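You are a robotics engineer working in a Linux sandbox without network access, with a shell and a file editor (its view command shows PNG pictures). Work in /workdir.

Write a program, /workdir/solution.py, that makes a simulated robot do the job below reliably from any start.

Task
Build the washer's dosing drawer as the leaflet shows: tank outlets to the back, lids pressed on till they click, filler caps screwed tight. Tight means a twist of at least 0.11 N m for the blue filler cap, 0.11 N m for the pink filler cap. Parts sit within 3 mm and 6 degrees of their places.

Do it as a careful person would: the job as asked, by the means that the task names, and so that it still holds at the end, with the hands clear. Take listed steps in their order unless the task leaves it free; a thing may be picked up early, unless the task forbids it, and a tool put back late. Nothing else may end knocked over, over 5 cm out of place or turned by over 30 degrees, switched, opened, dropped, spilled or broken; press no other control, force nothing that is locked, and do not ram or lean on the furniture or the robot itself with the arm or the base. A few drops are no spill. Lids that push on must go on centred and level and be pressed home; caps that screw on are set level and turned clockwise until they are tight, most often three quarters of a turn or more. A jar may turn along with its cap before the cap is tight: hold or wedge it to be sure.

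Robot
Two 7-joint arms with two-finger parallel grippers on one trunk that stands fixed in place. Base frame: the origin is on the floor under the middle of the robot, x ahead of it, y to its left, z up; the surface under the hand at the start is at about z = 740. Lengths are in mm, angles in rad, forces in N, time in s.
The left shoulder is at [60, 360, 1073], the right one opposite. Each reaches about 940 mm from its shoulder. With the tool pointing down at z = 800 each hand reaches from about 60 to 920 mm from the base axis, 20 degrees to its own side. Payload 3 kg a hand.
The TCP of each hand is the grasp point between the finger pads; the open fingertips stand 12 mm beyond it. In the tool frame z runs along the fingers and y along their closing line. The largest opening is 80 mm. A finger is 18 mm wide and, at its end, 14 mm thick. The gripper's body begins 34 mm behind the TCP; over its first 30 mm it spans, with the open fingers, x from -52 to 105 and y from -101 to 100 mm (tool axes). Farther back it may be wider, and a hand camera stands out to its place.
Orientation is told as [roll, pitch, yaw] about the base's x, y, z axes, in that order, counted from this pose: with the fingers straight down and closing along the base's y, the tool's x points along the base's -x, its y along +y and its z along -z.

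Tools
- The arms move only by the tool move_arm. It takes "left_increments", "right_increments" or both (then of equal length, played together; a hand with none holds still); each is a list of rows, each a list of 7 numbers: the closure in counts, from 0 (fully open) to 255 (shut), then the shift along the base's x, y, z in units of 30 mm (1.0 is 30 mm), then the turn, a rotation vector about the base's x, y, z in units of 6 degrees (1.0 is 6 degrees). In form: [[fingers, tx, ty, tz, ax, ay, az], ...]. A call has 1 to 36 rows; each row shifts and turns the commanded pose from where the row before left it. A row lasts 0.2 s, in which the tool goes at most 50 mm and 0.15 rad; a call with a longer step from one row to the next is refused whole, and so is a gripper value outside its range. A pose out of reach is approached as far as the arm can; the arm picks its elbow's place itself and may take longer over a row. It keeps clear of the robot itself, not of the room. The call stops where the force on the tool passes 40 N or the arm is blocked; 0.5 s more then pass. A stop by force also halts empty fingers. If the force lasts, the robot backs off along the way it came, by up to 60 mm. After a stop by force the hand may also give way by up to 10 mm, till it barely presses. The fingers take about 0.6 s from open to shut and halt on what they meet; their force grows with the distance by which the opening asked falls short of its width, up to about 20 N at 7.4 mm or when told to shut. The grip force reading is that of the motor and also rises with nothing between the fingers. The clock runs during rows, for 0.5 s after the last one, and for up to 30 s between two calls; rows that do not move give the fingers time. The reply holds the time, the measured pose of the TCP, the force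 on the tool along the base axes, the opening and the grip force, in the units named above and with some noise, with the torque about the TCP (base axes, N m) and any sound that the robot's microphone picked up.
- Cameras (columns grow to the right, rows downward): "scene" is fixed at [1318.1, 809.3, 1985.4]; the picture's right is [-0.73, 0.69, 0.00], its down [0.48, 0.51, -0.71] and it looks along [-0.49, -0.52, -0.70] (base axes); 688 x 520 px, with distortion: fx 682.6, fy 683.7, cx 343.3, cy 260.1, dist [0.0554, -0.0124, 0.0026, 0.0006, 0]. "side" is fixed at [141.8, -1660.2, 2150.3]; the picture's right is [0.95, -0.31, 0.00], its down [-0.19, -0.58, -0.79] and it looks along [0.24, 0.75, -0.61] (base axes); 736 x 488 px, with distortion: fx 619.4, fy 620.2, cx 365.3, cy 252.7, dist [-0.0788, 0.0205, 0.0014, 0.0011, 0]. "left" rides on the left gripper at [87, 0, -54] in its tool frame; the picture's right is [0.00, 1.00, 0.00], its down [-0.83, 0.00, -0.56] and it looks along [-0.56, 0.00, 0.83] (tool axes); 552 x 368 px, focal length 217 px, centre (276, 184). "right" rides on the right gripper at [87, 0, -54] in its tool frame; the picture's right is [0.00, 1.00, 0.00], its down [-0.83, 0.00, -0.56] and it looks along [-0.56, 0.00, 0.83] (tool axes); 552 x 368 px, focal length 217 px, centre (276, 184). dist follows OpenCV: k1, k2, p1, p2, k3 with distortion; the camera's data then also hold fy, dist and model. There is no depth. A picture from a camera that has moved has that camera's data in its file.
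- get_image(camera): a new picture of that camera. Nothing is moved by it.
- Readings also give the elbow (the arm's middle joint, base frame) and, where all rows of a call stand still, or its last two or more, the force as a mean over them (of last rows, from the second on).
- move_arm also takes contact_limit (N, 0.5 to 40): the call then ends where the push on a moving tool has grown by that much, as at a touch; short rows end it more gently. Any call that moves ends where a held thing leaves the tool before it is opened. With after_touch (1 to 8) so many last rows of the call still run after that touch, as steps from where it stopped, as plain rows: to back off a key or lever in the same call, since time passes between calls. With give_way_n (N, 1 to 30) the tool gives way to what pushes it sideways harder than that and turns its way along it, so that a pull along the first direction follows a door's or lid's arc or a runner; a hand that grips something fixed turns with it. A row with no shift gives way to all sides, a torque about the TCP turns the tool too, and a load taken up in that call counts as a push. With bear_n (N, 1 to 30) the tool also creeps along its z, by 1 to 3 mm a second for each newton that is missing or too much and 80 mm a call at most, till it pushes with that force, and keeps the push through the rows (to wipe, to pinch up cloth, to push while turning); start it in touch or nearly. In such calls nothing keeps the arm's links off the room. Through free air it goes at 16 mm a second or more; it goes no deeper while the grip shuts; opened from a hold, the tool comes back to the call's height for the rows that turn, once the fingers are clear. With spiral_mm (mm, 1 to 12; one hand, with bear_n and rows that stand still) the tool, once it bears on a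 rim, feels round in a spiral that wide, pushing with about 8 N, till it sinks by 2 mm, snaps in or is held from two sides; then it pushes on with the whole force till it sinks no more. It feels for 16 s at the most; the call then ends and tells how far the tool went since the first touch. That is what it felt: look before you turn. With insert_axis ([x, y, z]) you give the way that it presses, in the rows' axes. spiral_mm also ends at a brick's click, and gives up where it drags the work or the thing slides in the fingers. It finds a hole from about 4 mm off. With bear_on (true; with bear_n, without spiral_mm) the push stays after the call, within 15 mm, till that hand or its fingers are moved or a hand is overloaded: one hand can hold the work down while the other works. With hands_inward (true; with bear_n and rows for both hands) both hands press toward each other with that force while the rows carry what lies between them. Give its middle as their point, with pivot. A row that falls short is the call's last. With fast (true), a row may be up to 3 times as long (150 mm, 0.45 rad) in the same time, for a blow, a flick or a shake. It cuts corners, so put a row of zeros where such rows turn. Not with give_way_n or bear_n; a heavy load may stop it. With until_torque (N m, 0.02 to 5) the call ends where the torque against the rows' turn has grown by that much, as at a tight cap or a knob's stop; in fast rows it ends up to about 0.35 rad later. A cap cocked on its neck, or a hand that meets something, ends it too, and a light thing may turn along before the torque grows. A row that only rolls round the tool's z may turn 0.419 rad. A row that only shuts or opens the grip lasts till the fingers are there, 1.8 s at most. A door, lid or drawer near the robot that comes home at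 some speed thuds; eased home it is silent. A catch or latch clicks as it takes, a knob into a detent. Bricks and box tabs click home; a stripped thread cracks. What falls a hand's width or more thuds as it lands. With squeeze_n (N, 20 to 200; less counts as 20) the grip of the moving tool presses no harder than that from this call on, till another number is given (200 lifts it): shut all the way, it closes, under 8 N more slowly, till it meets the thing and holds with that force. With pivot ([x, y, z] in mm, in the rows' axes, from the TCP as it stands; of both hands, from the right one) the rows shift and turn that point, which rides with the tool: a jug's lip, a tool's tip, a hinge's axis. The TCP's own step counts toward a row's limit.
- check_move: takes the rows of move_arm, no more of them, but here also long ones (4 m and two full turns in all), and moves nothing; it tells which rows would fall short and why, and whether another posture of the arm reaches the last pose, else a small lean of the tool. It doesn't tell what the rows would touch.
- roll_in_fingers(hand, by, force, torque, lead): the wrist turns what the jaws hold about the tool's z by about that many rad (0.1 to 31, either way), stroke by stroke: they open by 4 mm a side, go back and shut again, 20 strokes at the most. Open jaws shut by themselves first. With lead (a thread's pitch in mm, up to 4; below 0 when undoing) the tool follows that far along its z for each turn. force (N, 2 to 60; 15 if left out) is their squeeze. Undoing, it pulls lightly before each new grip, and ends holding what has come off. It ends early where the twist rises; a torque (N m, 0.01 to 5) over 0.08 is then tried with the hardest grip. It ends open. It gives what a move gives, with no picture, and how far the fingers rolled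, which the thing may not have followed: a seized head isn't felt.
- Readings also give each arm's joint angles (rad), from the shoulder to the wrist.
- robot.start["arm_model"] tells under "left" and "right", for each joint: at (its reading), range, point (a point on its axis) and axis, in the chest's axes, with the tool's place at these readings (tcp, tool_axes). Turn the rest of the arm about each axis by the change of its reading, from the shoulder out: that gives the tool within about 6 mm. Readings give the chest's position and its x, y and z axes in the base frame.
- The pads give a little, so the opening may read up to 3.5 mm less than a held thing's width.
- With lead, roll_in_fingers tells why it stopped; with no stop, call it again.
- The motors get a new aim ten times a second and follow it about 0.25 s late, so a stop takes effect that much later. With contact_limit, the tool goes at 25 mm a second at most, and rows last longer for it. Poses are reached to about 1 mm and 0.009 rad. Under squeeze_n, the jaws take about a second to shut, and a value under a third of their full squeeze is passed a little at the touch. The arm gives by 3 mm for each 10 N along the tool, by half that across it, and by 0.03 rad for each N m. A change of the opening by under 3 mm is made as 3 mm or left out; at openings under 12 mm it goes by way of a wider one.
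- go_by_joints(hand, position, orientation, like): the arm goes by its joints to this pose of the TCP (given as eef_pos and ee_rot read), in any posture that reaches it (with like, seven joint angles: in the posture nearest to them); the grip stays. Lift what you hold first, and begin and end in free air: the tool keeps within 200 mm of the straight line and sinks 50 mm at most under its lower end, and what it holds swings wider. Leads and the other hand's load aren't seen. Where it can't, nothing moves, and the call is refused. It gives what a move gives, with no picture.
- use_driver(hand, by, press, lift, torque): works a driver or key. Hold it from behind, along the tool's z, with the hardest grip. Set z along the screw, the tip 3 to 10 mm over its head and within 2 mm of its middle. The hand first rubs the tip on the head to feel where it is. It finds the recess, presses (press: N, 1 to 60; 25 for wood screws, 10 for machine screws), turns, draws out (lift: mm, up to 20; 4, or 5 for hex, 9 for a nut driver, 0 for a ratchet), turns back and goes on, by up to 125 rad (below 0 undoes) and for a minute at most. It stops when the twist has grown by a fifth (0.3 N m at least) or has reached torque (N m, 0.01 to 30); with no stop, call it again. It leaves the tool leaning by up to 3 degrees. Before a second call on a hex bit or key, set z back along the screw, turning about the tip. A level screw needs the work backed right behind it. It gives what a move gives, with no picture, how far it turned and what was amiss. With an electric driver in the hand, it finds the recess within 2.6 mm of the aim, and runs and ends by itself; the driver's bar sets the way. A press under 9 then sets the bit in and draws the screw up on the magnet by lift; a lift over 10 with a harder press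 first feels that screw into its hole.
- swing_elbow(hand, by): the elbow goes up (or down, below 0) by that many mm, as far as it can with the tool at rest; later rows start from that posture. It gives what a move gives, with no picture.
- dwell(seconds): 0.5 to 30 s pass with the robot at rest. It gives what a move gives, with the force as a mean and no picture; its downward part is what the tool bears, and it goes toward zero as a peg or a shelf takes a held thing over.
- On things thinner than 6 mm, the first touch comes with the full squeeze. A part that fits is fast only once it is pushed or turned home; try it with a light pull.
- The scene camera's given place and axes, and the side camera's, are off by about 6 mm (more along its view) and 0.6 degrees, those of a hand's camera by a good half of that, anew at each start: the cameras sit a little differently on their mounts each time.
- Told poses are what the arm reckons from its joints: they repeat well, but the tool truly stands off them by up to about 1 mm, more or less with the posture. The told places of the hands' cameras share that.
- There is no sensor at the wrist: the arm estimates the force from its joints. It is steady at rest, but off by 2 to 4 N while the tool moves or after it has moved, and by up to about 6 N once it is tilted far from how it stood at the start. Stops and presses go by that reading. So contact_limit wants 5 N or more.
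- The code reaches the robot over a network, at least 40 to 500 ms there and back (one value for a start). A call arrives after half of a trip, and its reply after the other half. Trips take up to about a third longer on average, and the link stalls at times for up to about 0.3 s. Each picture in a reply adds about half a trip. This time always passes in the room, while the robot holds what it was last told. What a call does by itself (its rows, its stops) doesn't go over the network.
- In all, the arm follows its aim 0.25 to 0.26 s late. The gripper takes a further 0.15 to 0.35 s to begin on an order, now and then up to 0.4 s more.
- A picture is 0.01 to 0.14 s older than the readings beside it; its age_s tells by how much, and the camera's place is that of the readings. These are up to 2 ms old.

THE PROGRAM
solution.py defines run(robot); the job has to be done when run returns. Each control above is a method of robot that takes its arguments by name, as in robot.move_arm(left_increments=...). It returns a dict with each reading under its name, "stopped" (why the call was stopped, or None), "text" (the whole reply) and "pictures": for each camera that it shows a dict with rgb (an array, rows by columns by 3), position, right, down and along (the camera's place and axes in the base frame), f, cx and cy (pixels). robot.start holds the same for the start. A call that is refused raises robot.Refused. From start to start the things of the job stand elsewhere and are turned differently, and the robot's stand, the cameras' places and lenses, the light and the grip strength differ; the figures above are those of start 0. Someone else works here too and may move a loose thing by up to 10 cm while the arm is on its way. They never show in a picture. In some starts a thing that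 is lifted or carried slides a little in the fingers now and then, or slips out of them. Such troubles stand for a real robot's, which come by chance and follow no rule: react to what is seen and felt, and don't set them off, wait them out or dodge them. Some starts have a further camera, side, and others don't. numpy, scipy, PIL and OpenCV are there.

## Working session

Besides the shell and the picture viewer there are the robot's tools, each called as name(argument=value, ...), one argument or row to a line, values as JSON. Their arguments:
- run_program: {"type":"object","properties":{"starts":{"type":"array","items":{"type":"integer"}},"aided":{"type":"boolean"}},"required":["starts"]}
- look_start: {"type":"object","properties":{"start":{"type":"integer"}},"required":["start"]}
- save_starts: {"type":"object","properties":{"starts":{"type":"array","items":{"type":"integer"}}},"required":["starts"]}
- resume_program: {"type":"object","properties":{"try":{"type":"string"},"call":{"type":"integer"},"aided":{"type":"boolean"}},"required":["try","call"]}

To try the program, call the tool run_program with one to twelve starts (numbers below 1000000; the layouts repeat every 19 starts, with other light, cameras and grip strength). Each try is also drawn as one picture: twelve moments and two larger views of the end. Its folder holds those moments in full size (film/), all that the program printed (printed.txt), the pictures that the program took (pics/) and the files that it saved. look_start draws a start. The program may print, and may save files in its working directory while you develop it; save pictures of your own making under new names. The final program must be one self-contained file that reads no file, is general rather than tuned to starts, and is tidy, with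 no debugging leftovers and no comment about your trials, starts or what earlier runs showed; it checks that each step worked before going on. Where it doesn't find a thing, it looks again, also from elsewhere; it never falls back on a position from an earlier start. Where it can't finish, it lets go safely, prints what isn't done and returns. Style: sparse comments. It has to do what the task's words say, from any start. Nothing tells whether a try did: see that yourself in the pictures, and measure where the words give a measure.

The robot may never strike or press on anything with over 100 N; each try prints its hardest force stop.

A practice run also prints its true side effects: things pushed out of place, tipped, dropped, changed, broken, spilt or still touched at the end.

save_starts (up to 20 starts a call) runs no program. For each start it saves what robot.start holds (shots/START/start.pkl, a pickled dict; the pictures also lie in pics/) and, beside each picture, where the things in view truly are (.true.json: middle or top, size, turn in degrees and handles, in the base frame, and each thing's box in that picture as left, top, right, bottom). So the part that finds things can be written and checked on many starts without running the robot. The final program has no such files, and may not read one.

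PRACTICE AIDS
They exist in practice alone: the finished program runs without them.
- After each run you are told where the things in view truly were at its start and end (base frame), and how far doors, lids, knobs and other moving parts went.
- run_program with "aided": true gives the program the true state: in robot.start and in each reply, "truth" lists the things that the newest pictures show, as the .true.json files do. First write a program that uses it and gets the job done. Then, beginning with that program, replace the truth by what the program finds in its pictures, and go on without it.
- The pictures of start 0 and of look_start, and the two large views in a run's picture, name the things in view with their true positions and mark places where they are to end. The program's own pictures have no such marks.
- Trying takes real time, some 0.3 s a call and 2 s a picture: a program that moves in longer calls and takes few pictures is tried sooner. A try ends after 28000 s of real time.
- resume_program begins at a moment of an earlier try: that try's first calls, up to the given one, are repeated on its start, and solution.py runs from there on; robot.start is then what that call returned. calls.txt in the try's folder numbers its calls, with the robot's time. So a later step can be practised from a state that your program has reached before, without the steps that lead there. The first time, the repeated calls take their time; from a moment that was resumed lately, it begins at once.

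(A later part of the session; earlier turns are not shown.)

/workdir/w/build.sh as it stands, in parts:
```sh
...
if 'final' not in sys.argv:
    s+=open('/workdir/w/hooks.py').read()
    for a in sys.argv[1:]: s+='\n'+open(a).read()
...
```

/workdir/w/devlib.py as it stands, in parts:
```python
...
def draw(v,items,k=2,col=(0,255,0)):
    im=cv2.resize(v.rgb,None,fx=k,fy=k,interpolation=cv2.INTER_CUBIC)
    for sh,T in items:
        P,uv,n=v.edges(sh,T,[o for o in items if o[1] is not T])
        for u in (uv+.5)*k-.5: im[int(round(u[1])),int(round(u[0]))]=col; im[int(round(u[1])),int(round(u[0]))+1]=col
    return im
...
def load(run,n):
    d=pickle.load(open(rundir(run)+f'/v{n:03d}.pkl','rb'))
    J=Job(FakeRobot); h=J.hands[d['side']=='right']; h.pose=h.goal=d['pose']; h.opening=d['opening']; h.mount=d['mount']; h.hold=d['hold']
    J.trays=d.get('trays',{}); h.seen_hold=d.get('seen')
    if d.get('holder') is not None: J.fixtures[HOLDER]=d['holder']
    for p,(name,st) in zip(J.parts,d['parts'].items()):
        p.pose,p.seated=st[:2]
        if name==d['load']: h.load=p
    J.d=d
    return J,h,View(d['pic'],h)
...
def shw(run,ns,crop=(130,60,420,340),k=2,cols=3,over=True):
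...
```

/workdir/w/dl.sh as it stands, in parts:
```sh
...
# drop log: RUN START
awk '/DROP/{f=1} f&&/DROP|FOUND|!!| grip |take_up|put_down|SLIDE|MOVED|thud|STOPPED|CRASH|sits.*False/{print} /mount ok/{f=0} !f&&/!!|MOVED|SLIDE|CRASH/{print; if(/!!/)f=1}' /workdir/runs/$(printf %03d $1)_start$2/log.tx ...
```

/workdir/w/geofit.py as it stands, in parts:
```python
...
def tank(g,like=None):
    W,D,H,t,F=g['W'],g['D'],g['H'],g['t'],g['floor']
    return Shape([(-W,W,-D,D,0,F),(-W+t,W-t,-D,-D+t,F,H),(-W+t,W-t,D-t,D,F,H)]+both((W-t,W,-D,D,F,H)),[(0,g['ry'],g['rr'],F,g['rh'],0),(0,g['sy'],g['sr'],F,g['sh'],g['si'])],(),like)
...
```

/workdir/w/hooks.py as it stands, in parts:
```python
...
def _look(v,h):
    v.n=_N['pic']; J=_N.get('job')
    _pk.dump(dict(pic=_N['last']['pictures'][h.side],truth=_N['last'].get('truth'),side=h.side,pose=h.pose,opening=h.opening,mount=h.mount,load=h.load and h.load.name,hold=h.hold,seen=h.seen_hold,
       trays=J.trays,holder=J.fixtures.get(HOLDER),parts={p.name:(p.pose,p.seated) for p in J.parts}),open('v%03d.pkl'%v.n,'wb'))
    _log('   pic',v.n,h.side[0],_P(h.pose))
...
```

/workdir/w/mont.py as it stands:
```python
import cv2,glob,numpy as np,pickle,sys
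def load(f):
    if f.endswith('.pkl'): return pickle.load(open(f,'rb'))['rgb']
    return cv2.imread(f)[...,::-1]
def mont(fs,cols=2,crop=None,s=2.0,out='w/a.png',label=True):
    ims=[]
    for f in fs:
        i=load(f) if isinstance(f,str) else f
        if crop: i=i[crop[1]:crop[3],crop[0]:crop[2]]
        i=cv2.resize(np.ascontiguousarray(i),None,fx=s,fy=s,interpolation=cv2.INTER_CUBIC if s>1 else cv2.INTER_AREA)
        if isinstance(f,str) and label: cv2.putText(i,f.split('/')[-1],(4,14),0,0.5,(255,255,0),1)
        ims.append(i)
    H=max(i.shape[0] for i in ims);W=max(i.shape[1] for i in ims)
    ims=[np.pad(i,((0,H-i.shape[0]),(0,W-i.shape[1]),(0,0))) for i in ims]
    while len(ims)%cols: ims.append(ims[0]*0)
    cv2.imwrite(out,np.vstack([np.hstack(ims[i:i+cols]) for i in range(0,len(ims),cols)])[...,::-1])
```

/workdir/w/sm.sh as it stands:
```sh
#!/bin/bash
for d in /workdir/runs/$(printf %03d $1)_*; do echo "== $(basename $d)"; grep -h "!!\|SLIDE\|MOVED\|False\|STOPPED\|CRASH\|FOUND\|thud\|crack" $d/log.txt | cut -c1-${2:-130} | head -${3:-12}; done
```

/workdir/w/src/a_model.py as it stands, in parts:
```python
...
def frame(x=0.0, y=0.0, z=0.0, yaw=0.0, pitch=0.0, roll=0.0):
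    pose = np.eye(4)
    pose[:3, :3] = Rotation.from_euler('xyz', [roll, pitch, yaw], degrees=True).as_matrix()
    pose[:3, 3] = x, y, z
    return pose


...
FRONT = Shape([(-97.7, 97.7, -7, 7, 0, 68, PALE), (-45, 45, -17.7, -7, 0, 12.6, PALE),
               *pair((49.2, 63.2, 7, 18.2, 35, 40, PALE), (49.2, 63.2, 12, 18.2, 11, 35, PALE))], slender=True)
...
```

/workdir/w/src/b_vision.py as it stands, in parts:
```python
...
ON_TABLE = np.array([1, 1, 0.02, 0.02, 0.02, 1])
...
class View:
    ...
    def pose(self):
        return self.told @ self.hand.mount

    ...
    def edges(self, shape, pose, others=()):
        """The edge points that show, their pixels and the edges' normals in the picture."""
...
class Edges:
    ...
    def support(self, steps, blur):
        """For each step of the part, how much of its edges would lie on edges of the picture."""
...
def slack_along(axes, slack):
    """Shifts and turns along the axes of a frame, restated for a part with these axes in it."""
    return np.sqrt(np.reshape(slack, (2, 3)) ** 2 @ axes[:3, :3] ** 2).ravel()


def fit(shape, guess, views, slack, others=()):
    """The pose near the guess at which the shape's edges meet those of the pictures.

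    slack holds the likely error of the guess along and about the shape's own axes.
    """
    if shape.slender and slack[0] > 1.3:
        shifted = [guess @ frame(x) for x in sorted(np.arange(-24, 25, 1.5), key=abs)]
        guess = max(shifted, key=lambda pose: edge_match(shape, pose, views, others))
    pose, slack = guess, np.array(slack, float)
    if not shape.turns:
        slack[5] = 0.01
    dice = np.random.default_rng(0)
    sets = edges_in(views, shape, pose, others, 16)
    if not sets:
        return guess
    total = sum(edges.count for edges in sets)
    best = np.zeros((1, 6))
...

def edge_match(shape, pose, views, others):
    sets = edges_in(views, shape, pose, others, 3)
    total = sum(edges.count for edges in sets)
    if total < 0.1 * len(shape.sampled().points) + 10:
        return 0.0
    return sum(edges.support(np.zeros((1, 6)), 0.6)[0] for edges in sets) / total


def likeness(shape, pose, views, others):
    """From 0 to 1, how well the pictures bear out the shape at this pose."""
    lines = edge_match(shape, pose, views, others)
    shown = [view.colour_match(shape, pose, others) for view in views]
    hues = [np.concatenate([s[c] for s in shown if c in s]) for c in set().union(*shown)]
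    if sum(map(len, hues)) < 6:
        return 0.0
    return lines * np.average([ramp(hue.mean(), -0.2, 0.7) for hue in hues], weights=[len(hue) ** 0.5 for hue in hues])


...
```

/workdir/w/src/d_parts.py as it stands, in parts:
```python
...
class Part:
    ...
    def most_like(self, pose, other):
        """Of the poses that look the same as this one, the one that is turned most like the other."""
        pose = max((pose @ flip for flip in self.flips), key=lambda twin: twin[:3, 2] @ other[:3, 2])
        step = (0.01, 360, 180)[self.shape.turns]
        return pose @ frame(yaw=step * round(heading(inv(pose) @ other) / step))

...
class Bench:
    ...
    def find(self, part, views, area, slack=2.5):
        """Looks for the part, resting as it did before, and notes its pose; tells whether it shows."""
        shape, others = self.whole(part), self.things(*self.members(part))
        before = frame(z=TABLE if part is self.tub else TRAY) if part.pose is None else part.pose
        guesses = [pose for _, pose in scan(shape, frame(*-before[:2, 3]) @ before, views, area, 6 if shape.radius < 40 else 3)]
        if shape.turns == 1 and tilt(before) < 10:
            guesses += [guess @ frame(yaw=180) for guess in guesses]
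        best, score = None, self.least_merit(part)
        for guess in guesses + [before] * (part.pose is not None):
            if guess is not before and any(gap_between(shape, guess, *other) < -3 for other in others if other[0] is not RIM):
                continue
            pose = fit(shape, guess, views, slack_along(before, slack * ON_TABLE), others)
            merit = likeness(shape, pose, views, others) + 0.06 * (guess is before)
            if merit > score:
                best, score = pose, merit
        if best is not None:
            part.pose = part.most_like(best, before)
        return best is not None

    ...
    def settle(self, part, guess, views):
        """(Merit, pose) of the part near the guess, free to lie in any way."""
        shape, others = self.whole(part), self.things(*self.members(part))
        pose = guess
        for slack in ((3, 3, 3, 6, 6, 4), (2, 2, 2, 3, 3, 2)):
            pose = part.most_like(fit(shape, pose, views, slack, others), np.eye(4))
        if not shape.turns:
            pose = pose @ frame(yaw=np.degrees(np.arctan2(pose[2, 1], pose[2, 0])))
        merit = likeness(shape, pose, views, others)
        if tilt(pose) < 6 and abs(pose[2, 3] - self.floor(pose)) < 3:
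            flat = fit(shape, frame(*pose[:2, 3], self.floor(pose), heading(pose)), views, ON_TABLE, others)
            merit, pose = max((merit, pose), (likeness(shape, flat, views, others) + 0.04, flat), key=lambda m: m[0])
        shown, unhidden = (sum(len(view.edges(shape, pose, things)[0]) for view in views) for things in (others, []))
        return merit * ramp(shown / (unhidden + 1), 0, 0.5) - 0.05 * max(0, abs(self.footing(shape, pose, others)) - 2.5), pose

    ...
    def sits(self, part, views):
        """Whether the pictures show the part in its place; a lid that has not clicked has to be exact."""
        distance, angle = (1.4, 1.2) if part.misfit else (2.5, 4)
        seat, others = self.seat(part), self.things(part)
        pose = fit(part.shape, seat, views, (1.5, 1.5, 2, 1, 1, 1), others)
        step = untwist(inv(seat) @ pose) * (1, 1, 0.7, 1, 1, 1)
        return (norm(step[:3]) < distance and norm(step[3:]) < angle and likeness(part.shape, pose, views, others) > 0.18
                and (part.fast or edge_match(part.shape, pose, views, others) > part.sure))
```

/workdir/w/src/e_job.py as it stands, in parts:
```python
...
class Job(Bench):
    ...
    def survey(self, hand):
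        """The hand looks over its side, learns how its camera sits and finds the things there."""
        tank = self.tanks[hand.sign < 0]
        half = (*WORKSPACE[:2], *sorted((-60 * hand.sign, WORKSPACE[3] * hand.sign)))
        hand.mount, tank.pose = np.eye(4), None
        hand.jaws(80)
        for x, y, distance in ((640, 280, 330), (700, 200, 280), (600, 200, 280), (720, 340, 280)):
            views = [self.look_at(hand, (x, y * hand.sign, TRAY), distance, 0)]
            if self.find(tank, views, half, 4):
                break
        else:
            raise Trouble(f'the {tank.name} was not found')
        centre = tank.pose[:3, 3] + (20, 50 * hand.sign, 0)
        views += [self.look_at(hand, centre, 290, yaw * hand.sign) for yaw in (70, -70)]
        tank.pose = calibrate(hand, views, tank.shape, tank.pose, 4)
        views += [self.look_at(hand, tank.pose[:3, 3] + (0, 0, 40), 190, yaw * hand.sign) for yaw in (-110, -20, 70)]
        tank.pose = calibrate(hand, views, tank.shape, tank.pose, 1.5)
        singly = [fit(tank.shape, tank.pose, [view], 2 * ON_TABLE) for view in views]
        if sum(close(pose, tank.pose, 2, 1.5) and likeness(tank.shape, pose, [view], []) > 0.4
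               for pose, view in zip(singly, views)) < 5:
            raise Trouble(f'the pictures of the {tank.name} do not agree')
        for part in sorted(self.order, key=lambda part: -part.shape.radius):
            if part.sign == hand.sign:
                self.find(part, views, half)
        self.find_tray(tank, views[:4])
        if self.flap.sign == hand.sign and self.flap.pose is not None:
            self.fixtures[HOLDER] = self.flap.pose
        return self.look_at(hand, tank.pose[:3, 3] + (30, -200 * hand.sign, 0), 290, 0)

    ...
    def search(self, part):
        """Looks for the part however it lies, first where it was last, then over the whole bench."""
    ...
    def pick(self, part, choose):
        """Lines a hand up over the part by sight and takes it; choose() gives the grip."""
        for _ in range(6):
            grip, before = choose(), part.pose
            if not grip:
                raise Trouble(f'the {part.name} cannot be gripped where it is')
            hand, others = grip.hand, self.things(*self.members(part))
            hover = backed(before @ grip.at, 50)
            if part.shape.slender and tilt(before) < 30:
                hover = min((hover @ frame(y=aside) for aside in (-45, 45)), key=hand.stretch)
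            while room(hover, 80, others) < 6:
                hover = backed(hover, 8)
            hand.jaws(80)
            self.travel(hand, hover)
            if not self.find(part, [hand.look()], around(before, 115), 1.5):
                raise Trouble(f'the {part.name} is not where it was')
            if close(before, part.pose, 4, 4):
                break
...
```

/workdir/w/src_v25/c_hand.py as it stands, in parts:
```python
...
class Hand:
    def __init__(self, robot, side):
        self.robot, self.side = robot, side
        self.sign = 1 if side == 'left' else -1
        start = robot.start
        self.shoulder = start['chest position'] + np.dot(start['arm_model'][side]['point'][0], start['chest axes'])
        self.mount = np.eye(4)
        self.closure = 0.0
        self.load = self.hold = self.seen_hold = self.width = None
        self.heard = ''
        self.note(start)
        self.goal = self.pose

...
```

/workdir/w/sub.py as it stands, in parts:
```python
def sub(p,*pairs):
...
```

run_program(
  starts=[17,22,23,24,25,26],
)

```text
start 17: the program ran to its end; ended at 672 s after 304 calls; force stops 0; side effects: none; picture: runs/035_start17/film.png
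truly, at the start (base frame, mm): drawer tub middle [775.0, 57.0, 758.0], turned 32.0 degrees; blue tank middle [684.0, 288.0, 774.0], turned -92.0 degrees; filter tube middle [630.0, 456.0, 768.0], turned -92.0 degrees; level float middle [687.0, 450.0, 752.0], turned -92.0 degrees; pink tank middle [683.0, -135.0, 774.0], turned -91.0 degrees; filter tube middle [620.0, -300.0, 768.0], turned -91.0 degrees; level float middle [677.0, -297.0, 752.0], turned -91.0 degrees; gel flap middle [801.0, -155.0, 768.0], turned -91.0 degrees; drawer front middle [811.0, 360.0, 779.0], turned -92.0 degrees; blue tank lid middle [680.0, 374.0, 755.0], turned -92.0 degrees; blue filler cap middle [750.0, 447.0, 751.0], turned -92.0 degrees; pink tank lid middle [674.0, -221.0, 755.0], turned -91.0 degrees; pink filler cap middle [744.0, -287.0, 751.0], turned -118.0 degrees; softener parts tray middle [716.0, -214.0, 748.0], turned -91.0 degrees; detergent parts tray middle [722.0, 364.0, 746.0], turned -92.0 degrees
truly, at the end (base frame, mm): drawer tub middle [652.0, 73.0, 758.0], turned -90.0 degrees; blue tank middle [666.0, 134.0, 774.0], turned -90.0 degrees; filter tube middle [695.0, 134.0, 772.0], turned -122.0 degrees; level float middle [626.0, 133.0, 756.0], turned -105.0 degrees; pink tank middle [664.0, 12.0, 774.0], turned -90.0 degrees; filter tube middle [693.0, 12.0, 772.0], turned -59.0 degrees; level float middle [626.0, 12.0, 756.0], turned -31.0 degrees; gel flap middle [639.0, 73.0, 768.0], turned -90.0 degrees; drawer front middle [568.0, 74.0, 776.0], turned -90.0 degrees; blue tank lid middle [659.0, 134.0, 811.0], turned -90.0 degrees; blue filler cap middle [659.0, 134.0, 820.0], turned 73.0 degrees; pink tank lid middle [657.0, 12.0, 811.0],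 turned -90.0 degrees; pink filler cap middle [657.0, 12.0, 820.0], turned 78.0 degrees; detergent parts tray middle [722.0, 364.0, 746.0], turned -92.0 degrees; softener parts tray middle [716.0, -214.0, 748.0], turned -91.0 degrees
truly, parts that move: green mailer left front ear turns from 90 (shut) to 0 (open) degrees: -0 at the start, -0 to -0 on the way, -0 at the end; green mailer right front ear turns from 90 (shut) to 0 (open) degrees: -0 at the start, -0 to -0 on the way, -0 at the end
The drawer is built.
t 672.1 calls 304 pics 66 cpu 111

start 22: the program ran to its end; ended at 609 s after 305 calls; force stops 0; side effects: none; picture: runs/035_start22/film.png
truly, at the start (base frame, mm): drawer tub middle [759.0, 37.0, 758.0], turned -49.0 degrees; blue tank middle [690.0, 242.0, 774.0], turned -83.0 degrees; filter tube middle [610.0, 400.0, 768.0], turned -83.0 degrees; level float middle [667.0, 402.0, 752.0], turned -83.0 degrees; pink tank middle [690.0, -192.0, 774.0], turned -90.0 degrees; filter tube middle [630.0, -358.0, 768.0], turned -90.0 degrees; level float middle [687.0, -354.0, 752.0], turned -90.0 degrees; gel flap middle [809.0, -210.0, 768.0], turned -90.0 degrees; drawer front middle [805.0, 334.0, 779.0], turned -83.0 degrees; blue tank lid middle [673.0, 326.0, 755.0], turned -83.0 degrees; blue filler cap middle [730.0, 410.0, 751.0], turned -83.0 degrees; pink tank lid middle [683.0, -278.0, 755.0], turned -90.0 degrees; pink filler cap middle [750.0, -354.0, 751.0], turned -90.0 degrees; detergent parts tray middle [715.0, 323.0, 746.0], turned -83.0 degrees; softener parts tray middle [725.0, -270.0, 748.0], turned -90.0 degrees
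truly, at the end (base frame, mm): drawer tub middle [655.0, 28.0, 758.0], turned -91.0 degrees; blue tank middle [670.0, 89.0, 774.0], turned -91.0 degrees; filter tube middle [699.0, 89.0, 772.0], turned -111.0 degrees; level float middle [631.0, 89.0, 756.0], turned -98.0 degrees; pink tank middle [668.0, -34.0, 774.0], turned -91.0 degrees; filter tube middle [696.0, -34.0, 772.0], turned -62.0 degrees; level float middle [628.0, -32.0, 756.0], turned -47.0 degrees; gel flap middle [642.0, 28.0, 768.0], turned -91.0 degrees; drawer front middle [572.0, 30.0, 776.0], turned -91.0 degrees; blue tank lid middle [662.0, 89.0, 811.0], turned -91.0 degrees; blue filler cap middle [662.0, 89.0, 820.0], turned 67.0 degrees; pink tank lid middle [660.0, -33.0, 811.0], turned -91.0 degrees; pink filler cap middle [660.0, -33.0, 820.0], turned 60.0 degrees; detergent parts tray middle [715.0, 323.0, 746.0], turned -83.0 degrees; softener parts tray middle [725.0, -270.0, 748.0], turned -90.0 degrees
The drawer is built.
t 609.0 calls 305 pics 67 cpu 113

start 23: the program ran to its end; ended at 695 s after 310 calls; force stops 0; side effects: none; picture: runs/035_start23/film.png
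truly, at the start (base frame, mm): drawer tub middle [735.0, 113.0, 758.0], turned -32.0 degrees; blue tank middle [694.0, 302.0, 774.0], turned -90.0 degrees; filter tube middle [634.0, 468.0, 768.0], turned -90.0 degrees; level float middle [691.0, 464.0, 752.0], turned -90.0 degrees; pink tank middle [684.0, -135.0, 774.0], turned -86.0 degrees; filter tube middle [635.0, -304.0, 768.0], turned -86.0 degrees; level float middle [676.0, -285.0, 752.0], turned 93.0 degrees; gel flap middle [803.0, -145.0, 768.0], turned -86.0 degrees; drawer front middle [819.0, 380.0, 779.0], turned -90.0 degrees; blue tank lid middle [687.0, 388.0, 755.0], turned -90.0 degrees; blue filler cap middle [754.0, 464.0, 751.0], turned -90.0 degrees; pink tank lid middle [682.0, -221.0, 755.0], turned -86.0 degrees; pink filler cap middle [738.0, -282.0, 751.0], turned -105.0 degrees; softener parts tray middle [724.0, -210.0, 748.0], turned -86.0 degrees; detergent parts tray middle [729.0, 380.0, 746.0], turned -90.0 degrees
truly, at the end (base frame, mm): drawer tub middle [664.0, 89.0, 758.0], turned -92.0 degrees; blue tank middle [679.0, 150.0, 774.0], turned -92.0 degrees; filter tube middle [708.0, 150.0, 772.0], turned -121.0 degrees; level float middle [641.0, 152.0, 756.0], turned -135.0 degrees; pink tank middle [675.0, 28.0, 774.0], turned -91.0 degrees; filter tube middle [704.0, 27.0, 772.0], turned -58.0 degrees; level float middle [635.0, 29.0, 756.0], turned 93.0 degrees; gel flap middle [651.0, 90.0, 768.0], turned -92.0 degrees; drawer front middle [581.0, 92.0, 776.0], turned -92.0 degrees; blue tank lid middle [672.0, 150.0, 812.0], turned -92.0 degrees; blue filler cap middle [672.0, 150.0, 821.0], turned 58.0 degrees; pink tank lid middle [667.0, 28.0, 812.0],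 turned -92.0 degrees; pink filler cap middle [667.0, 28.0, 821.0], turned 88.0 degrees; detergent parts tray middle [729.0, 380.0, 746.0], turned -90.0 degrees; softener parts tray middle [724.0, -210.0, 748.0], turned -86.0 degrees
truly, parts that move: green mailer left front ear turns from 90 (shut) to 0 (open) degrees: -0 at the start, -0 to -0 on the way, -0 at the end; green mailer front wall turns from 90 (shut) to 0 (open) degrees: 0 at the start, 0 to 0 on the way, 0 at the end; green mailer right front ear turns from 90 (shut) to 0 (open) degrees: -0 at the start, -0 to -0 on the way, -0 at the end
The drawer is built.
t 694.9 calls 310 pics 69 cpu 119

start 24: the program ran to its end; ended at 814 s after 344 calls; force stops 0; side effects: none; picture: runs/035_start24/film.png
truly, at the start (base frame, mm): drawer tub middle [834.0, -64.0, 758.0], turned 150.0 degrees; blue tank middle [760.0, 152.0, 774.0], turned -72.0 degrees; filter tube middle [652.0, 292.0, 768.0], turned -72.0 degrees; level float middle [708.0, 305.0, 752.0], turned -72.0 degrees; pink tank middle [730.0, -289.0, 774.0], turned -89.0 degrees; filter tube middle [672.0, -455.0, 768.0], turned -89.0 degrees; level float middle [729.0, -451.0, 752.0], turned -89.0 degrees; gel flap middle [848.0, -305.0, 768.0], turned -89.0 degrees; drawer front middle [855.0, 264.0, 779.0], turned -72.0 degrees; blue tank lid middle [727.0, 232.0, 755.0], turned -72.0 degrees; blue filler cap middle [768.0, 324.0, 751.0], turned -72.0 degrees; pink tank lid middle [724.0, -375.0, 755.0], turned -89.0 degrees; pink filler cap middle [787.0, -435.0, 751.0], turned -24.0 degrees; detergent parts tray middle [770.0, 237.0, 746.0], turned -72.0 degrees; softener parts tray middle [766.0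, -366.0, 748.0], turned -89.0 degrees
truly, at the end (base frame, mm): drawer tub middle [678.0, -69.0, 758.0], turned -90.0 degrees; blue tank middle [691.0, -8.0, 774.0], turned -89.0 degrees; pink tank middle [691.0, -130.0, 774.0], turned -89.0 degrees; gel flap middle [664.0, -68.0, 768.0], turned -90.0 degrees; drawer front middle [594.0, -68.0, 776.0], turned -90.0 degrees; blue tank lid middle [683.0, -8.0, 811.0], turned -90.0 degrees; blue filler cap middle [683.0, -8.0, 820.0], turned 64.0 degrees; pink tank lid middle [683.0, -130.0, 812.0], turned -90.0 degrees; pink filler cap middle [683.0, -130.0, 821.0], turned 171.0 degrees; softener parts tray middle [766.0, -366.0, 748.0], turned -89.0 degrees; detergent parts tray middle [770.0, 237.0, 746.0], turned -72.0 degrees
truly, parts that move: green mailer front wall turns from 90 (shut) to 0 (open) degrees: 0 at the start, 0 to 0 on the way, 0 at the end; green mailer right inner wall turns from 90 (shut) to 0 (open) degrees: 0 at the start, 0 to 0 on the way, 0 at the end
Setback: the drawer front does not sit in its place.
The drawer is built.
t 814.3 calls 344 pics 79 cpu 379

start 25: the program ran to its end; ended at 660 s after 326 calls; force stops 0; side effects: none; picture: runs/035_start25/film.png
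truly, at the start (base frame, mm): drawer tub middle [703.0, -103.0, 758.0], turned -164.0 degrees; blue tank middle [647.0, 153.0, 774.0], turned -79.0 degrees; filter tube middle [555.0, 304.0, 768.0], turned -79.0 degrees; level float middle [612.0, 312.0, 752.0], turned -79.0 degrees; pink tank middle [640.0, -292.0, 774.0], turned -90.0 degrees; filter tube middle [580.0, -458.0, 768.0], turned -90.0 degrees; level float middle [637.0, -454.0, 752.0], turned -90.0 degrees; gel flap middle [758.0, -310.0, 768.0], turned -90.0 degrees; drawer front middle [754.0, 254.0, 779.0], turned -79.0 degrees; blue tank lid middle [623.0, 236.0, 755.0], turned -79.0 degrees; blue filler cap middle [674.0, 324.0, 751.0], turned -79.0 degrees; pink tank lid middle [633.0, -378.0, 755.0], turned -90.0 degrees; pink filler cap middle [700.0, -454.0, 751.0], turned -90.0 degrees; detergent parts tray middle [666.0, 237.0, 746.0], turned -79.0 degrees; softener parts tray middle [675.0, -370.0, 748.0], turned -90.0 degrees
truly, at the end (base frame, mm): drawer tub middle [603.0, -65.0, 758.0], turned -90.0 degrees; blue tank middle [616.0, -4.0, 774.0], turned -89.0 degrees; filter tube middle [644.0, -3.0, 772.0], turned -108.0 degrees; level float middle [576.0, -4.0, 756.0], turned -148.0 degrees; pink tank middle [616.0, -126.0, 774.0], turned -89.0 degrees; filter tube middle [644.0, -125.0, 772.0], turned -44.0 degrees; level float middle [576.0, -126.0, 756.0], turned -75.0 degrees; gel flap middle [589.0, -66.0, 768.0], turned -90.0 degrees; drawer front middle [519.0, -65.0, 776.0], turned -90.0 degrees; blue tank lid middle [608.0, -4.0, 811.0], turned -89.0 degrees; blue filler cap middle [608.0, -4.0, 820.0], turned 72.0 degrees; pink tank lid middle [608.0, -126.0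, 811.0], turned -89.0 degrees; pink filler cap middle [608.0, -126.0, 820.0], turned 62.0 degrees; softener parts tray middle [675.0, -370.0, 748.0], turned -90.0 degrees; detergent parts tray middle [666.0, 237.0, 746.0], turned -79.0 degrees
truly, parts that move: green mailer left front ear turns from 90 (shut) to 0 (open) degrees: -0 at the start, -0 to -0 on the way, -0 at the end; green mailer right front ear turns from 90 (shut) to 0 (open) degrees: -0 at the start, -0 to -0 on the way, -0 at the end
The drawer is built.
t 660.2 calls 326 pics 78 cpu 135

start 26: the program ran to its end; ended at 688 s after 301 calls; force stops 0; side effects: none; picture: runs/035_start26/film.png
truly, at the start (base frame, mm): drawer tub middle [652.0, -11.0, 758.0], turned 75.0 degrees; blue tank middle [622.0, 192.0, 774.0], turned -96.0 degrees; filter tube middle [579.0, 363.0, 768.0], turned -96.0 degrees; level float middle [635.0, 353.0, 752.0], turned -96.0 degrees; pink tank middle [648.0, -234.0, 774.0], turned -85.0 degrees; filter tube middle [604.0, -405.0, 768.0], turned -85.0 degrees; level float middle [660.0, -396.0, 752.0], turned -85.0 degrees; gel flap middle [768.0, -241.0, 768.0], turned -85.0 degrees; drawer front middle [754.0, 256.0, 779.0], turned -96.0 degrees; blue tank lid middle [624.0, 278.0, 755.0], turned -96.0 degrees; blue filler cap middle [698.0, 346.0, 751.0], turned -96.0 degrees; pink tank lid middle [649.0, -321.0, 755.0], turned -85.0 degrees; pink filler cap middle [723.0, -390.0, 751.0], turned -85.0 degrees; detergent parts tray middle [665.0, 266.0, 746.0], turned -96.0 degrees; softener parts tray middle [690.0, -309.0, 748.0], turned -85.0 degrees
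truly, at the end (base frame, mm): drawer tub middle [613.0, -22.0, 758.0], turned -90.0 degrees; blue tank middle [626.0, 38.0, 774.0], turned -90.0 degrees; filter tube middle [655.0, 38.0, 772.0], turned -170.0 degrees; level float middle [587.0, 38.0, 756.0], turned -96.0 degrees; pink tank middle [625.0, -84.0, 774.0], turned -90.0 degrees; filter tube middle [654.0, -84.0, 772.0], turned -54.0 degrees; level float middle [586.0, -84.0, 756.0], turned -84.0 degrees; gel flap middle [600.0, -22.0, 768.0], turned -90.0 degrees; drawer front middle [529.0, -22.0, 776.0], turned -90.0 degrees; blue tank lid middle [619.0, 39.0, 812.0], turned -90.0 degrees; blue filler cap middle [619.0, 39.0, 821.0], turned 73.0 degrees; pink tank lid middle [618.0, -84.0, 811.0], turned -90.0 degrees; pink filler cap middle [618.0, -84.0, 820.0], turned 65.0 degrees; softener parts tray middle [690.0, -309.0, 748.0], turned -85.0 degrees; detergent parts tray middle [665.0, 266.0, 746.0], turned -96.0 degrees
truly, parts that move: green mailer right front ear turns from 90 (shut) to 0 (open) degrees: -0 at the start, -0 to -0 on the way, -0 at the end
The drawer is built.
t 688.1 calls 301 pics 65 cpu 110
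```

```bash
cd /workdir; w/sm.sh 35; grep -h " roll" runs/035_*/log.txt | awk '{printf "%s ",$3}'; echo; grep -h "front" runs/035_*/log.txt | grep "find\|sits" | cut -c1-100 | awk '{$1="";print}' | sed 's/drawer //' | head -40; grep -n "pic " runs/035_start25/log.txt | wc -l
```

```text
== 035_start17
  87   MOVED pink tank [ 23.5 -20.6   0. ]
== 035_start22
== 035_start23
  69   MOVED blue tank [30.5 -5.5  0. ]
== 035_start24
 138   MOVED float of the pink tank [-26.   17.7   0. ]
 291    SLIDE drawer front (-6.8 0.0 -63.1 y0.0 t0.0,6.9) -> (7.0 0.1 -64.4 y0.1 t0.2,6.9)
 300   sits drawer front False
 302   sits drawer front False
 304   sits drawer front False
 304 !! check Trouble the drawer front does not sit in its place
 316   sits drawer front False
 322  FOUND drawer front (594.8 -51.0 740.0 y-89.9) 0.55
== 035_start25
  32   find tub False None 0.40/0.00 [7, 14]
  44  FOUND tub (702.0 -109.8 739.0 y-164.5 t-0.4,-0.8) 0.56
== 035_start26
 164    SLIDE filter tube of the pink tank (0.0 0.0 -41.9 y-15.0) -> (0.0 0.0 -43.6 y-15.0)
9.39 9.111 9.407 9.303 9.407 9.233 9.233 9.407 9.407 9.407 9.39 9.285 
 find front True (812.3 360.3 744.0 y-92.5) 0.56/0.40 [1, 2, 3, 4, 5, 6]
 find front True (811.2 358.6 744.0 y-92.5) 0.57/0.53 [62]
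 sits front True [ 0.7 -1. 0.9 1.3 -0.2 0.3] 0.64
 sits front True [-0.1 -2.2 1.7 -0.1 0.2 0.4] 0.70
 find front True (806.4 334.3 744.0 y-83.2) 0.55/0.37 [1, 2, 3, 4, 5, 6]
 find front True (805.5 332.3 744.0 y-83.1) 0.58/0.44 [63]
 sits front True [ 0.2 -1.3 1. 1. -0. -0.1] 0.63
 sits front True [-0.7 -1.1 1.5 1. 0. -0.3] 0.65
 find front True (820.8 379.8 744.0 y-90.1) 0.64/0.45 [1, 2, 3, 4, 5, 6]
 find front True (819.6 377.8 744.0 y-89.9) 0.67/0.50 [65]
 sits front True [ 1.2 -1.6 0.8 0.8 -0.2 0.4] 0.71
 sits front True [ 0.2 -0.9 1.1 1.1 0.1 0. ] 0.74
 find front True (855.7 263.7 744.0 y-72.3) 0.63/0.45 [1, 2, 3, 4, 5, 6]
 find front True (856.8 260.7 744.0 y-72.3) 0.66/0.58 [62]
 sits front False
 sits front False
 sits front False
 sits front False
 find front True (595.0 -51.1 740.0 y-90.0) 0.62/0.47 [75]
 sits front True [-1.5 -1.4 0.6 0.5 0.1 -0.2] 0.72
 sits front True [-0.8 -1.6 1.1 0.3 -0.1 -0.1] 0.71
 find front True (756.9 254.7 744.0 y-78.8) 0.46/0.32 [1, 2, 3, 4, 5, 6]
 find front True (756.4 254.9 744.0 y-78.5) 0.47/0.45 [73]
 sits front True [ 0.4 -1.2 1.4 0.6 -0.2 0.3] 0.59
 sits front True [-0.5 -1.6 1.5 -0.2 0.3 0.4] 0.56
 find front True (755.0 256.4 744.0 y-95.9) 0.52/0.37 [1, 2, 3, 4, 5, 6]
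 find front True (754.1 254.7 744.0 y-95.7) 0.62/0.47 [61]
 sits front True [ 0.5 -1.1 0.7 0.9 -0.2 -0. ] 0.68
 sits front True [-0.1 -1. 1.1 1.1 0. -0.1] 0.71
78
```

```bash
cd /workdir; export OMP_NUM_THREADS=1; for d in runs/035_*; do awk '/pick ok .*drawer front/{f=1} f&&/STOP/{printf "%s ", $8=="" ? $7 : $8} /place ok .*drawer front/{f=0}' $d/log.txt; echo -n "| "; done; echo; python3 - <<'E'
exec(open('/workdir/w/devlib.py').read())
ims=[]
for run,n,T in (((35,17),62,frame(811.3,360,744,-92.4)),((35,24),62,frame(855.4,264,744,-72.3)),((35,25),73,frame(755,254.3,744,-78.8)),((35,24),64,None)):
    J,h,v=load(run,n)
    if T is None: T=h.pose@inv(h.hold)
    im=draw(v,[(FRONT,T)],3)[:1020,380:1280]; ims.append(im)
mont(ims,4,None,1,'/workdir/w/a.png')
im=cv2.imread('/workdir/w/a.png'); cv2.imwrite('/workdir/w/a.png',cv2.resize(im,None,fx=.55,fy=.55,interpolation=cv2.INTER_AREA))
E
```

```text
805.1 | 805.1 | 803.7 | 803.1 804.9 | 804.5 | 804.7 | 
```

View /workdir/w/a.png

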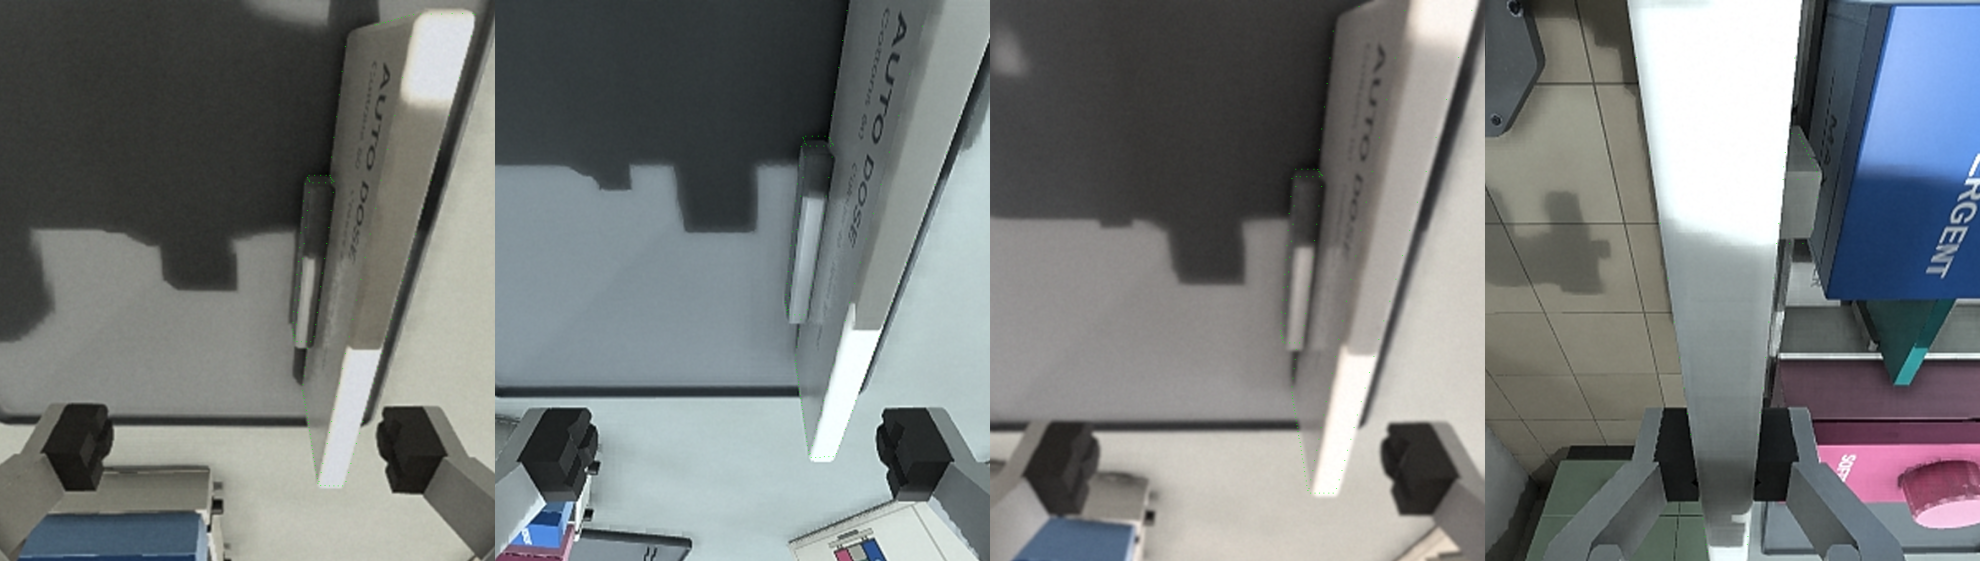

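```bash
cd /workdir; export OMP_NUM_THREADS=1; python3 - <<'E'
exec(open('/workdir/w/sub.py').read())
sub('src/b_vision.py',(("    if shape.slender and slack[0] > 1.3:","    pose, slack = guess"),""),
("def likeness(","""def lengthwise(shape, guess, views, others):
    \"\"\"The guess for a slender shape, shifted along it to where the cross edges match too.\"\"\"
    if not shape.slender:
        return guess
    shifted = [guess @ frame(x) for x in sorted(np.arange(-24, 25, 1.5), key=abs)]
    return max(shifted, key=lambda pose: edge_match(shape, pose, views, others))


def likeness("""))
sub('src/d_parts.py',("pose = fit(shape, guess, views, slack_along(before, slack * ON_TABLE), others)","pose = fit(shape, lengthwise(shape, guess, views, others), views, slack_along(before, slack * ON_TABLE), others)"),
("        pose = guess\n        for slack in ((3, 3, 3, 6, 6, 4), (2, 2, 2, 3, 3, 2)):\n            pose = part.most_like(fit(shape, pose, views, slack, others), np.eye(4))\n",
"        pose = lengthwise(shape, fit(shape, guess, views, (3, 3, 3, 6, 6, 4), others), views, others)\n        pose = part.most_like(fit(shape, pose, views, (2, 2, 2, 3, 3, 2), others), np.eye(4))\n"),
("pose = fit(part.shape, seat, views, (1.5, 1.5, 2, 1, 1, 1), others)","pose = fit(part.shape, lengthwise(part.shape, seat, views, others), views, (1.5, 1.5, 2, 1, 1, 1), others)"))
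sub('src/e_job.py',("min((hover @ frame(y=aside) for aside in (-45, 45)), key=hand.stretch)","min((hover @ frame(0, aside, 30) for aside in (-35, 35)), key=hand.stretch)"))
import glob,re,collections
kinds=['tub','tank','lid','cap','flap','float','tube','front']
def kind(n):
    for k in ('float','tube','lid','cap','flap','front','tank','tub'):
        if k in n: return k
print('run      '+''.join('%-13s'%k for k in kinds),'tub(joined)')
for d in sorted(glob.glob('runs/028_*')+glob.glob('runs/035_*')+glob.glob('runs/024_*')+glob.glob('runs/022_*')):
    M=collections.defaultdict(lambda:[[],[]]); n=0
    for l in open(d+'/log.txt'):
        n+='mount ok' in l
        m=re.search(r'find (.*) (True|False) .* ([\d.]+)/([\d.]+) \[(.*)\]',l)
        if m and (m.group(2)=='True' or n==0):
            k=kind(m.group(1)); M['J' if k=='tub' and n else k][',' not in m.group(5)].append(float(m.group(3)))
    f=lambda x:'%.2f'%min(x) if x else ' -- '
    print(d[5:8],d[14:].ljust(4),''.join('%s %s    '%(f(M[k][0]),f(M[k][1])) for k in kinds),f(M['J'][1]))
E
```

```text
run      tub          tank         lid          cap          flap         float        tube         front         tub(joined)
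022 10   0.58 0.54    0.68 0.64    0.63 0.52    0.57 0.63    0.69 0.79    0.60 0.67    0.55 0.64    0.58 0.74     0.45
022 11   0.69 0.63    0.79 0.72    0.73 0.66    0.67 0.68    0.75 0.81    0.65 0.77    0.65 0.69    0.62 0.74     0.49
022 12   0.60 0.45    0.65 0.43    0.59  --     0.66  --     0.62 0.67    0.54 0.58    0.43 0.59    0.61  --      0.44
022 13   0.62 0.60    0.73 0.68    0.69 0.66    0.69 0.60    0.82 0.79    0.63 0.74    0.54 0.77    0.60 0.70     0.46
022 14   0.58 0.52    0.70 0.67    0.60 0.63    0.67 0.56    0.65 0.67    0.61 0.58    0.57 0.64    0.59 0.69     0.41
022 15   0.49 0.56    0.75 0.69    0.71 0.63    0.71 0.61    0.76 0.81    0.66 0.73    0.61 0.76    0.61 0.71     0.43
022 8    0.52 0.52    0.65 0.51    0.59 0.62    0.67 0.56    0.59 0.76    0.58 0.63    0.54 0.58    0.58  --      0.43
022 9    0.62 0.65    0.74 0.73    0.72 0.68    0.70 0.64    0.78 0.81    0.63 0.75    0.59 0.73    0.56 0.67     0.48
024 10   0.51 0.56    0.69 0.60    0.59 0.63    0.60 0.57    0.66 0.78    0.56 0.63    0.56 0.62    0.61 0.71     0.45
024 12   0.57 0.46    0.65 0.44    0.52  --     0.52  --     0.60 0.71    0.51 0.76    0.37 0.83    0.60  --      0.42
024 3    0.62 0.50    0.68 0.62    0.65 0.66    0.58 0.60    0.77 0.91    0.59 0.67    0.58 0.77    0.59 0.60     0.38
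024 8    0.55 0.52    0.65 0.53    0.59 0.61    0.66 0.55    0.59 0.70    0.57 0.56    0.55 0.57    0.58 0.65     0.44
028 16   0.68 0.61    0.76 0.61    0.75 0.60    0.66 0.62    0.77 0.89    0.62 0.74    0.67 0.71    0.57 0.69     0.52
028 17   0.58 0.55    0.73 0.67    0.69 0.64    0.70 0.62    0.78 0.84    0.64 0.74    0.61 0.71    0.42 0.51     0.49
028 18   0.61 0.60    0.80 0.71    0.74 0.67    0.70 0.70    0.78 0.87    0.66 0.77    0.66 0.73    0.63 0.75     0.50
028 19   0.65 0.59    0.78 0.62    0.70 0.69    0.65 0.65    0.81 0.78    0.64 0.76    0.61 0.75    0.57 0.67     0.51
028 20   0.56 0.58    0.77 0.72    0.74 0.62    0.61 0.66    0.75 0.89    0.65 0.76    0.67 0.71    0.62 0.71     0.49
028 21   0.63 0.60    0.71 0.67    0.65 0.67    0.67 0.52    0.76 0.89    0.61 0.73    0.57 0.71    0.57 0.66     0.44
035 17   0.59 0.54    0.74 0.66    0.69 0.66    0.63 0.64    0.75 0.85    0.63 0.71    0.61 0.74    0.56 0.57     0.47
035 22   0.53 0.52    0.70 0.61    0.65 0.57    0.60 0.54    0.67 0.84    0.60 0.68    0.55 0.65    0.55 0.58     0.41
035 23   0.59 0.61    0.77 0.59    0.71 0.67    0.70 0.69    0.77 0.83    0.65 0.71    0.65 0.72    0.64 0.67     0.47
035 24   0.70 0.64    0.76 0.67    0.70 0.69    0.69 0.71    0.77 0.95    0.67 0.74    0.64 0.75    0.63 0.62     0.47
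035 25   0.40 0.55    0.57 0.53    0.58 0.52    0.63 0.52    0.66 0.89    0.55 0.56    0.44 0.68    0.46 0.47     0.35
035 26   0.59 0.52    0.75 0.64    0.71 0.64    0.53 0.67    0.75 0.80    0.63 0.74    0.61 0.74    0.52 0.62     0.45
```

```bash
cd /workdir; export OMP_NUM_THREADS=1; grep -h "find tub\|find.*tank\|find.*lid" runs/035_start25/log.txt | awk '{printf "%s%s %s | ",$3,$NF,$(NF-1)}' | cut -c1-900; echo; grep -h "sits" runs/035_start25/log.txt | awk '{printf "%s ",$NF}';  python3 - <<'E'
exec(open('/workdir/w/devlib.py').read())
shw((35,25),[5,7,14,68,((24,12),5),((24,12),12)],(0,0,552,340),1,3,False)
E
```

```text
blue[1] 0.53/0.43 | blue6] 5, | blue6] 5, | float6] 5, | filter6] 5, | pink[8] 0.71/0.52 | pink13] 12, | pink13] 12, | float13] 12, | filter13] 12, | tub14] [7, | tub[21] 0.56/0.34 | tub[22] 0.55/0.34 | tub[25] 0.58/0.31 | tub[26] 0.61/0.31 | blue[27] 0.53/0.40 | tub[29] 0.41/0.22 | tub[30] 0.54/0.20 | pink[31] 0.60/0.43 | tub[33] 0.49/0.24 | tub[34] 0.55/0.21 | tub[35] 0.63/0.37 | float[36] 0.56/0.11 | tub[38] 0.37/0.16 | tub[39] 0.35/0.17 | tub[40] 0.47/0.17 | filter[41] 0.68/0.30 | tub[43] 0.41/0.20 | tub[44] 0.49/0.21 | float[45] 0.75/0.21 | tub[47] 0.50/0.20 | tub[48] 0.48/0.19 | tub[49] 0.49/0.18 | filter[50] 0.70/0.32 | filter[51] 0.69/0.31 | tub[53] 0.45/0.20 | tub[54] 0.52/0.20 | blue[55] 0.52/0.31 | tub[57] 0.37/0.16 | tub[58] 0.38/0.16 | tub[59] 0.48/0.19 | pink[60] 0.72/0.41 | tub[62] 0.51/0.24 | tub[63] 0.55/0.27 | tub[66] 0.47/0.25 | tub[67] 0.48/0.24 | tub[68] 0.51/0.23 | 

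0.71 0.65 0.76 0.48 0.22 0.68 0.35 0.63 0.69 0.51 0.59 0.59 0.34 0.72 0.78 0.61 0.56 0.56 
```

View /workdir/w/a.png

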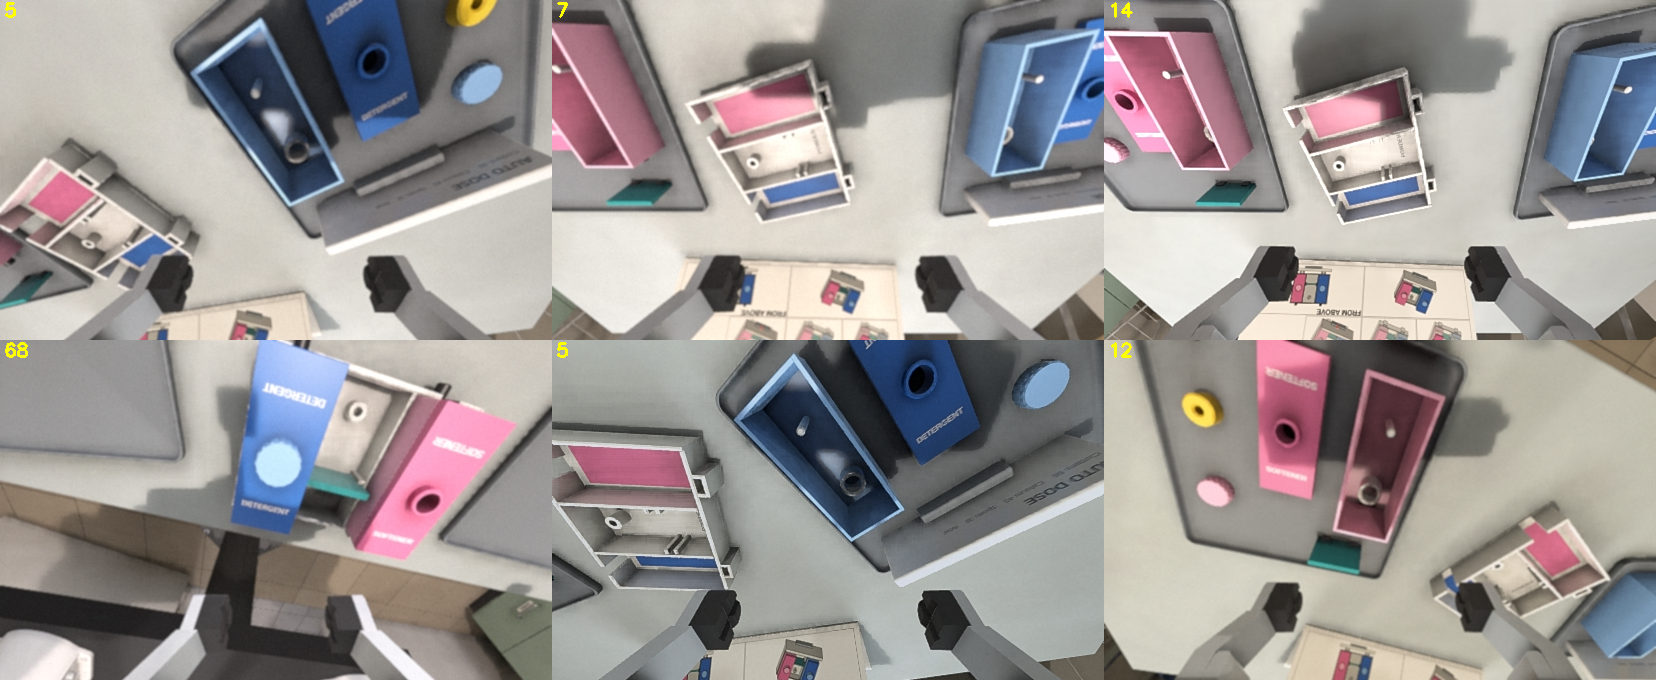

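```bash
cd /workdir; export OMP_NUM_THREADS=1; cat > /tmp/c1.py <<'E'
exec(open('/workdir/w/devlib.py').read())
import re,os
for d in sorted(glob.glob('/workdir/runs/028_*')+glob.glob('/workdir/runs/024_*')+glob.glob('/workdir/runs/035_*')):
    run=tuple(int(x) for x in re.findall(r'\d+',os.path.basename(d))); out=[]
    for ns in (range(1,7),range(8,14)):
        J,h,v=load(run,ns[-1]+1); vs=[load(run,n)[2] for n in ns]
        for w in vs: w.hand.mount=h.mount
        t=J.tanks[h.sign<0]
        out.append('%.2f %.2f'%(edge_match(t.shape,t.pose,vs,[]),likeness(t.shape,t.pose,vs,[])))
    print(run,out,end='; ')
E
python3 /tmp/c1.py
```

```text
(24, 10) ['0.80 0.80', '0.69 0.69']; (24, 12) ['0.79 0.79', '0.65 0.65']; (24, 3) ['0.68 0.68', '0.79 0.79']; (24, 8) ['0.69 0.69', '0.65 0.65']; (28, 16) ['0.76 0.76', '0.80 0.80']; (28, 17) ['0.73 0.73', '0.78 0.78']; (28, 18) ['0.80 0.80', '0.81 0.81']; (28, 19) ['0.78 0.78', '0.81 0.81']; (28, 20) ['0.77 0.77', '0.79 0.79']; (28, 21) ['0.71 0.71', '0.76 0.76']; (35, 17) ['0.74 0.74', '0.77 0.77']; (35, 22) ['0.70 0.70', '0.70 0.70']; (35, 23) ['0.80 0.80', '0.77 0.77']; (35, 24) ['0.76 0.76', '0.78 0.78']; (35, 25) ['0.57 0.57', '0.72 0.72']; (35, 26) ['0.75 0.75', '0.79 0.79']; 
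```

```bash
cd /workdir; python3 - <<'E'
exec(open('/workdir/w/sub.py').read())
sub('src/b_vision.py',("    return sum(edges.support(np.zeros((1, 6)), 0.6)[0] for edges in sets) / total","    return sum(edges.support(np.zeros((1, 6)), 0.6)[0] / edges.view.hand.clarity for edges in sets) / total"),
("def edge_match(shape, pose, views, others):\n","def edge_match(shape, pose, views, others):\n    \"\"\"The share of the shape's edges that the pictures show, allowing for a blurred camera.\"\"\"\n"))
sub('src/c_hand.py',("        self.mount = np.eye(4)\n","        self.mount, self.clarity = np.eye(4), 1.0\n"))
sub('src/e_job.py',("        hand.mount, tank.pose = np.eye(4), None\n","        hand.mount, hand.clarity, tank.pose = np.eye(4), 0.8, None\n"),
("        singly = [","        hand.clarity = np.clip(hand.clarity * edge_match(tank.shape, tank.pose, views, []) / 0.75, 0.65, 1)\n        singly = ["))
sub('hooks.py',("mount=h.mount,","mount=h.mount,clarity=h.clarity,"))
sub('devlib.py',("h.mount=d['mount'];","h.mount=d['mount']; h.clarity=d.get('clarity',1.0);"))
E
echo "DROP_SEED=2; DROP_P=0.3; DROP_TRIES=4; DROP_PARTS=('flap','tank','lid','cap','front')" > /tmp/cfg.py
w/build.sh /tmp/cfg.py w/drop_hook.py
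```

```text
1644 lines
```

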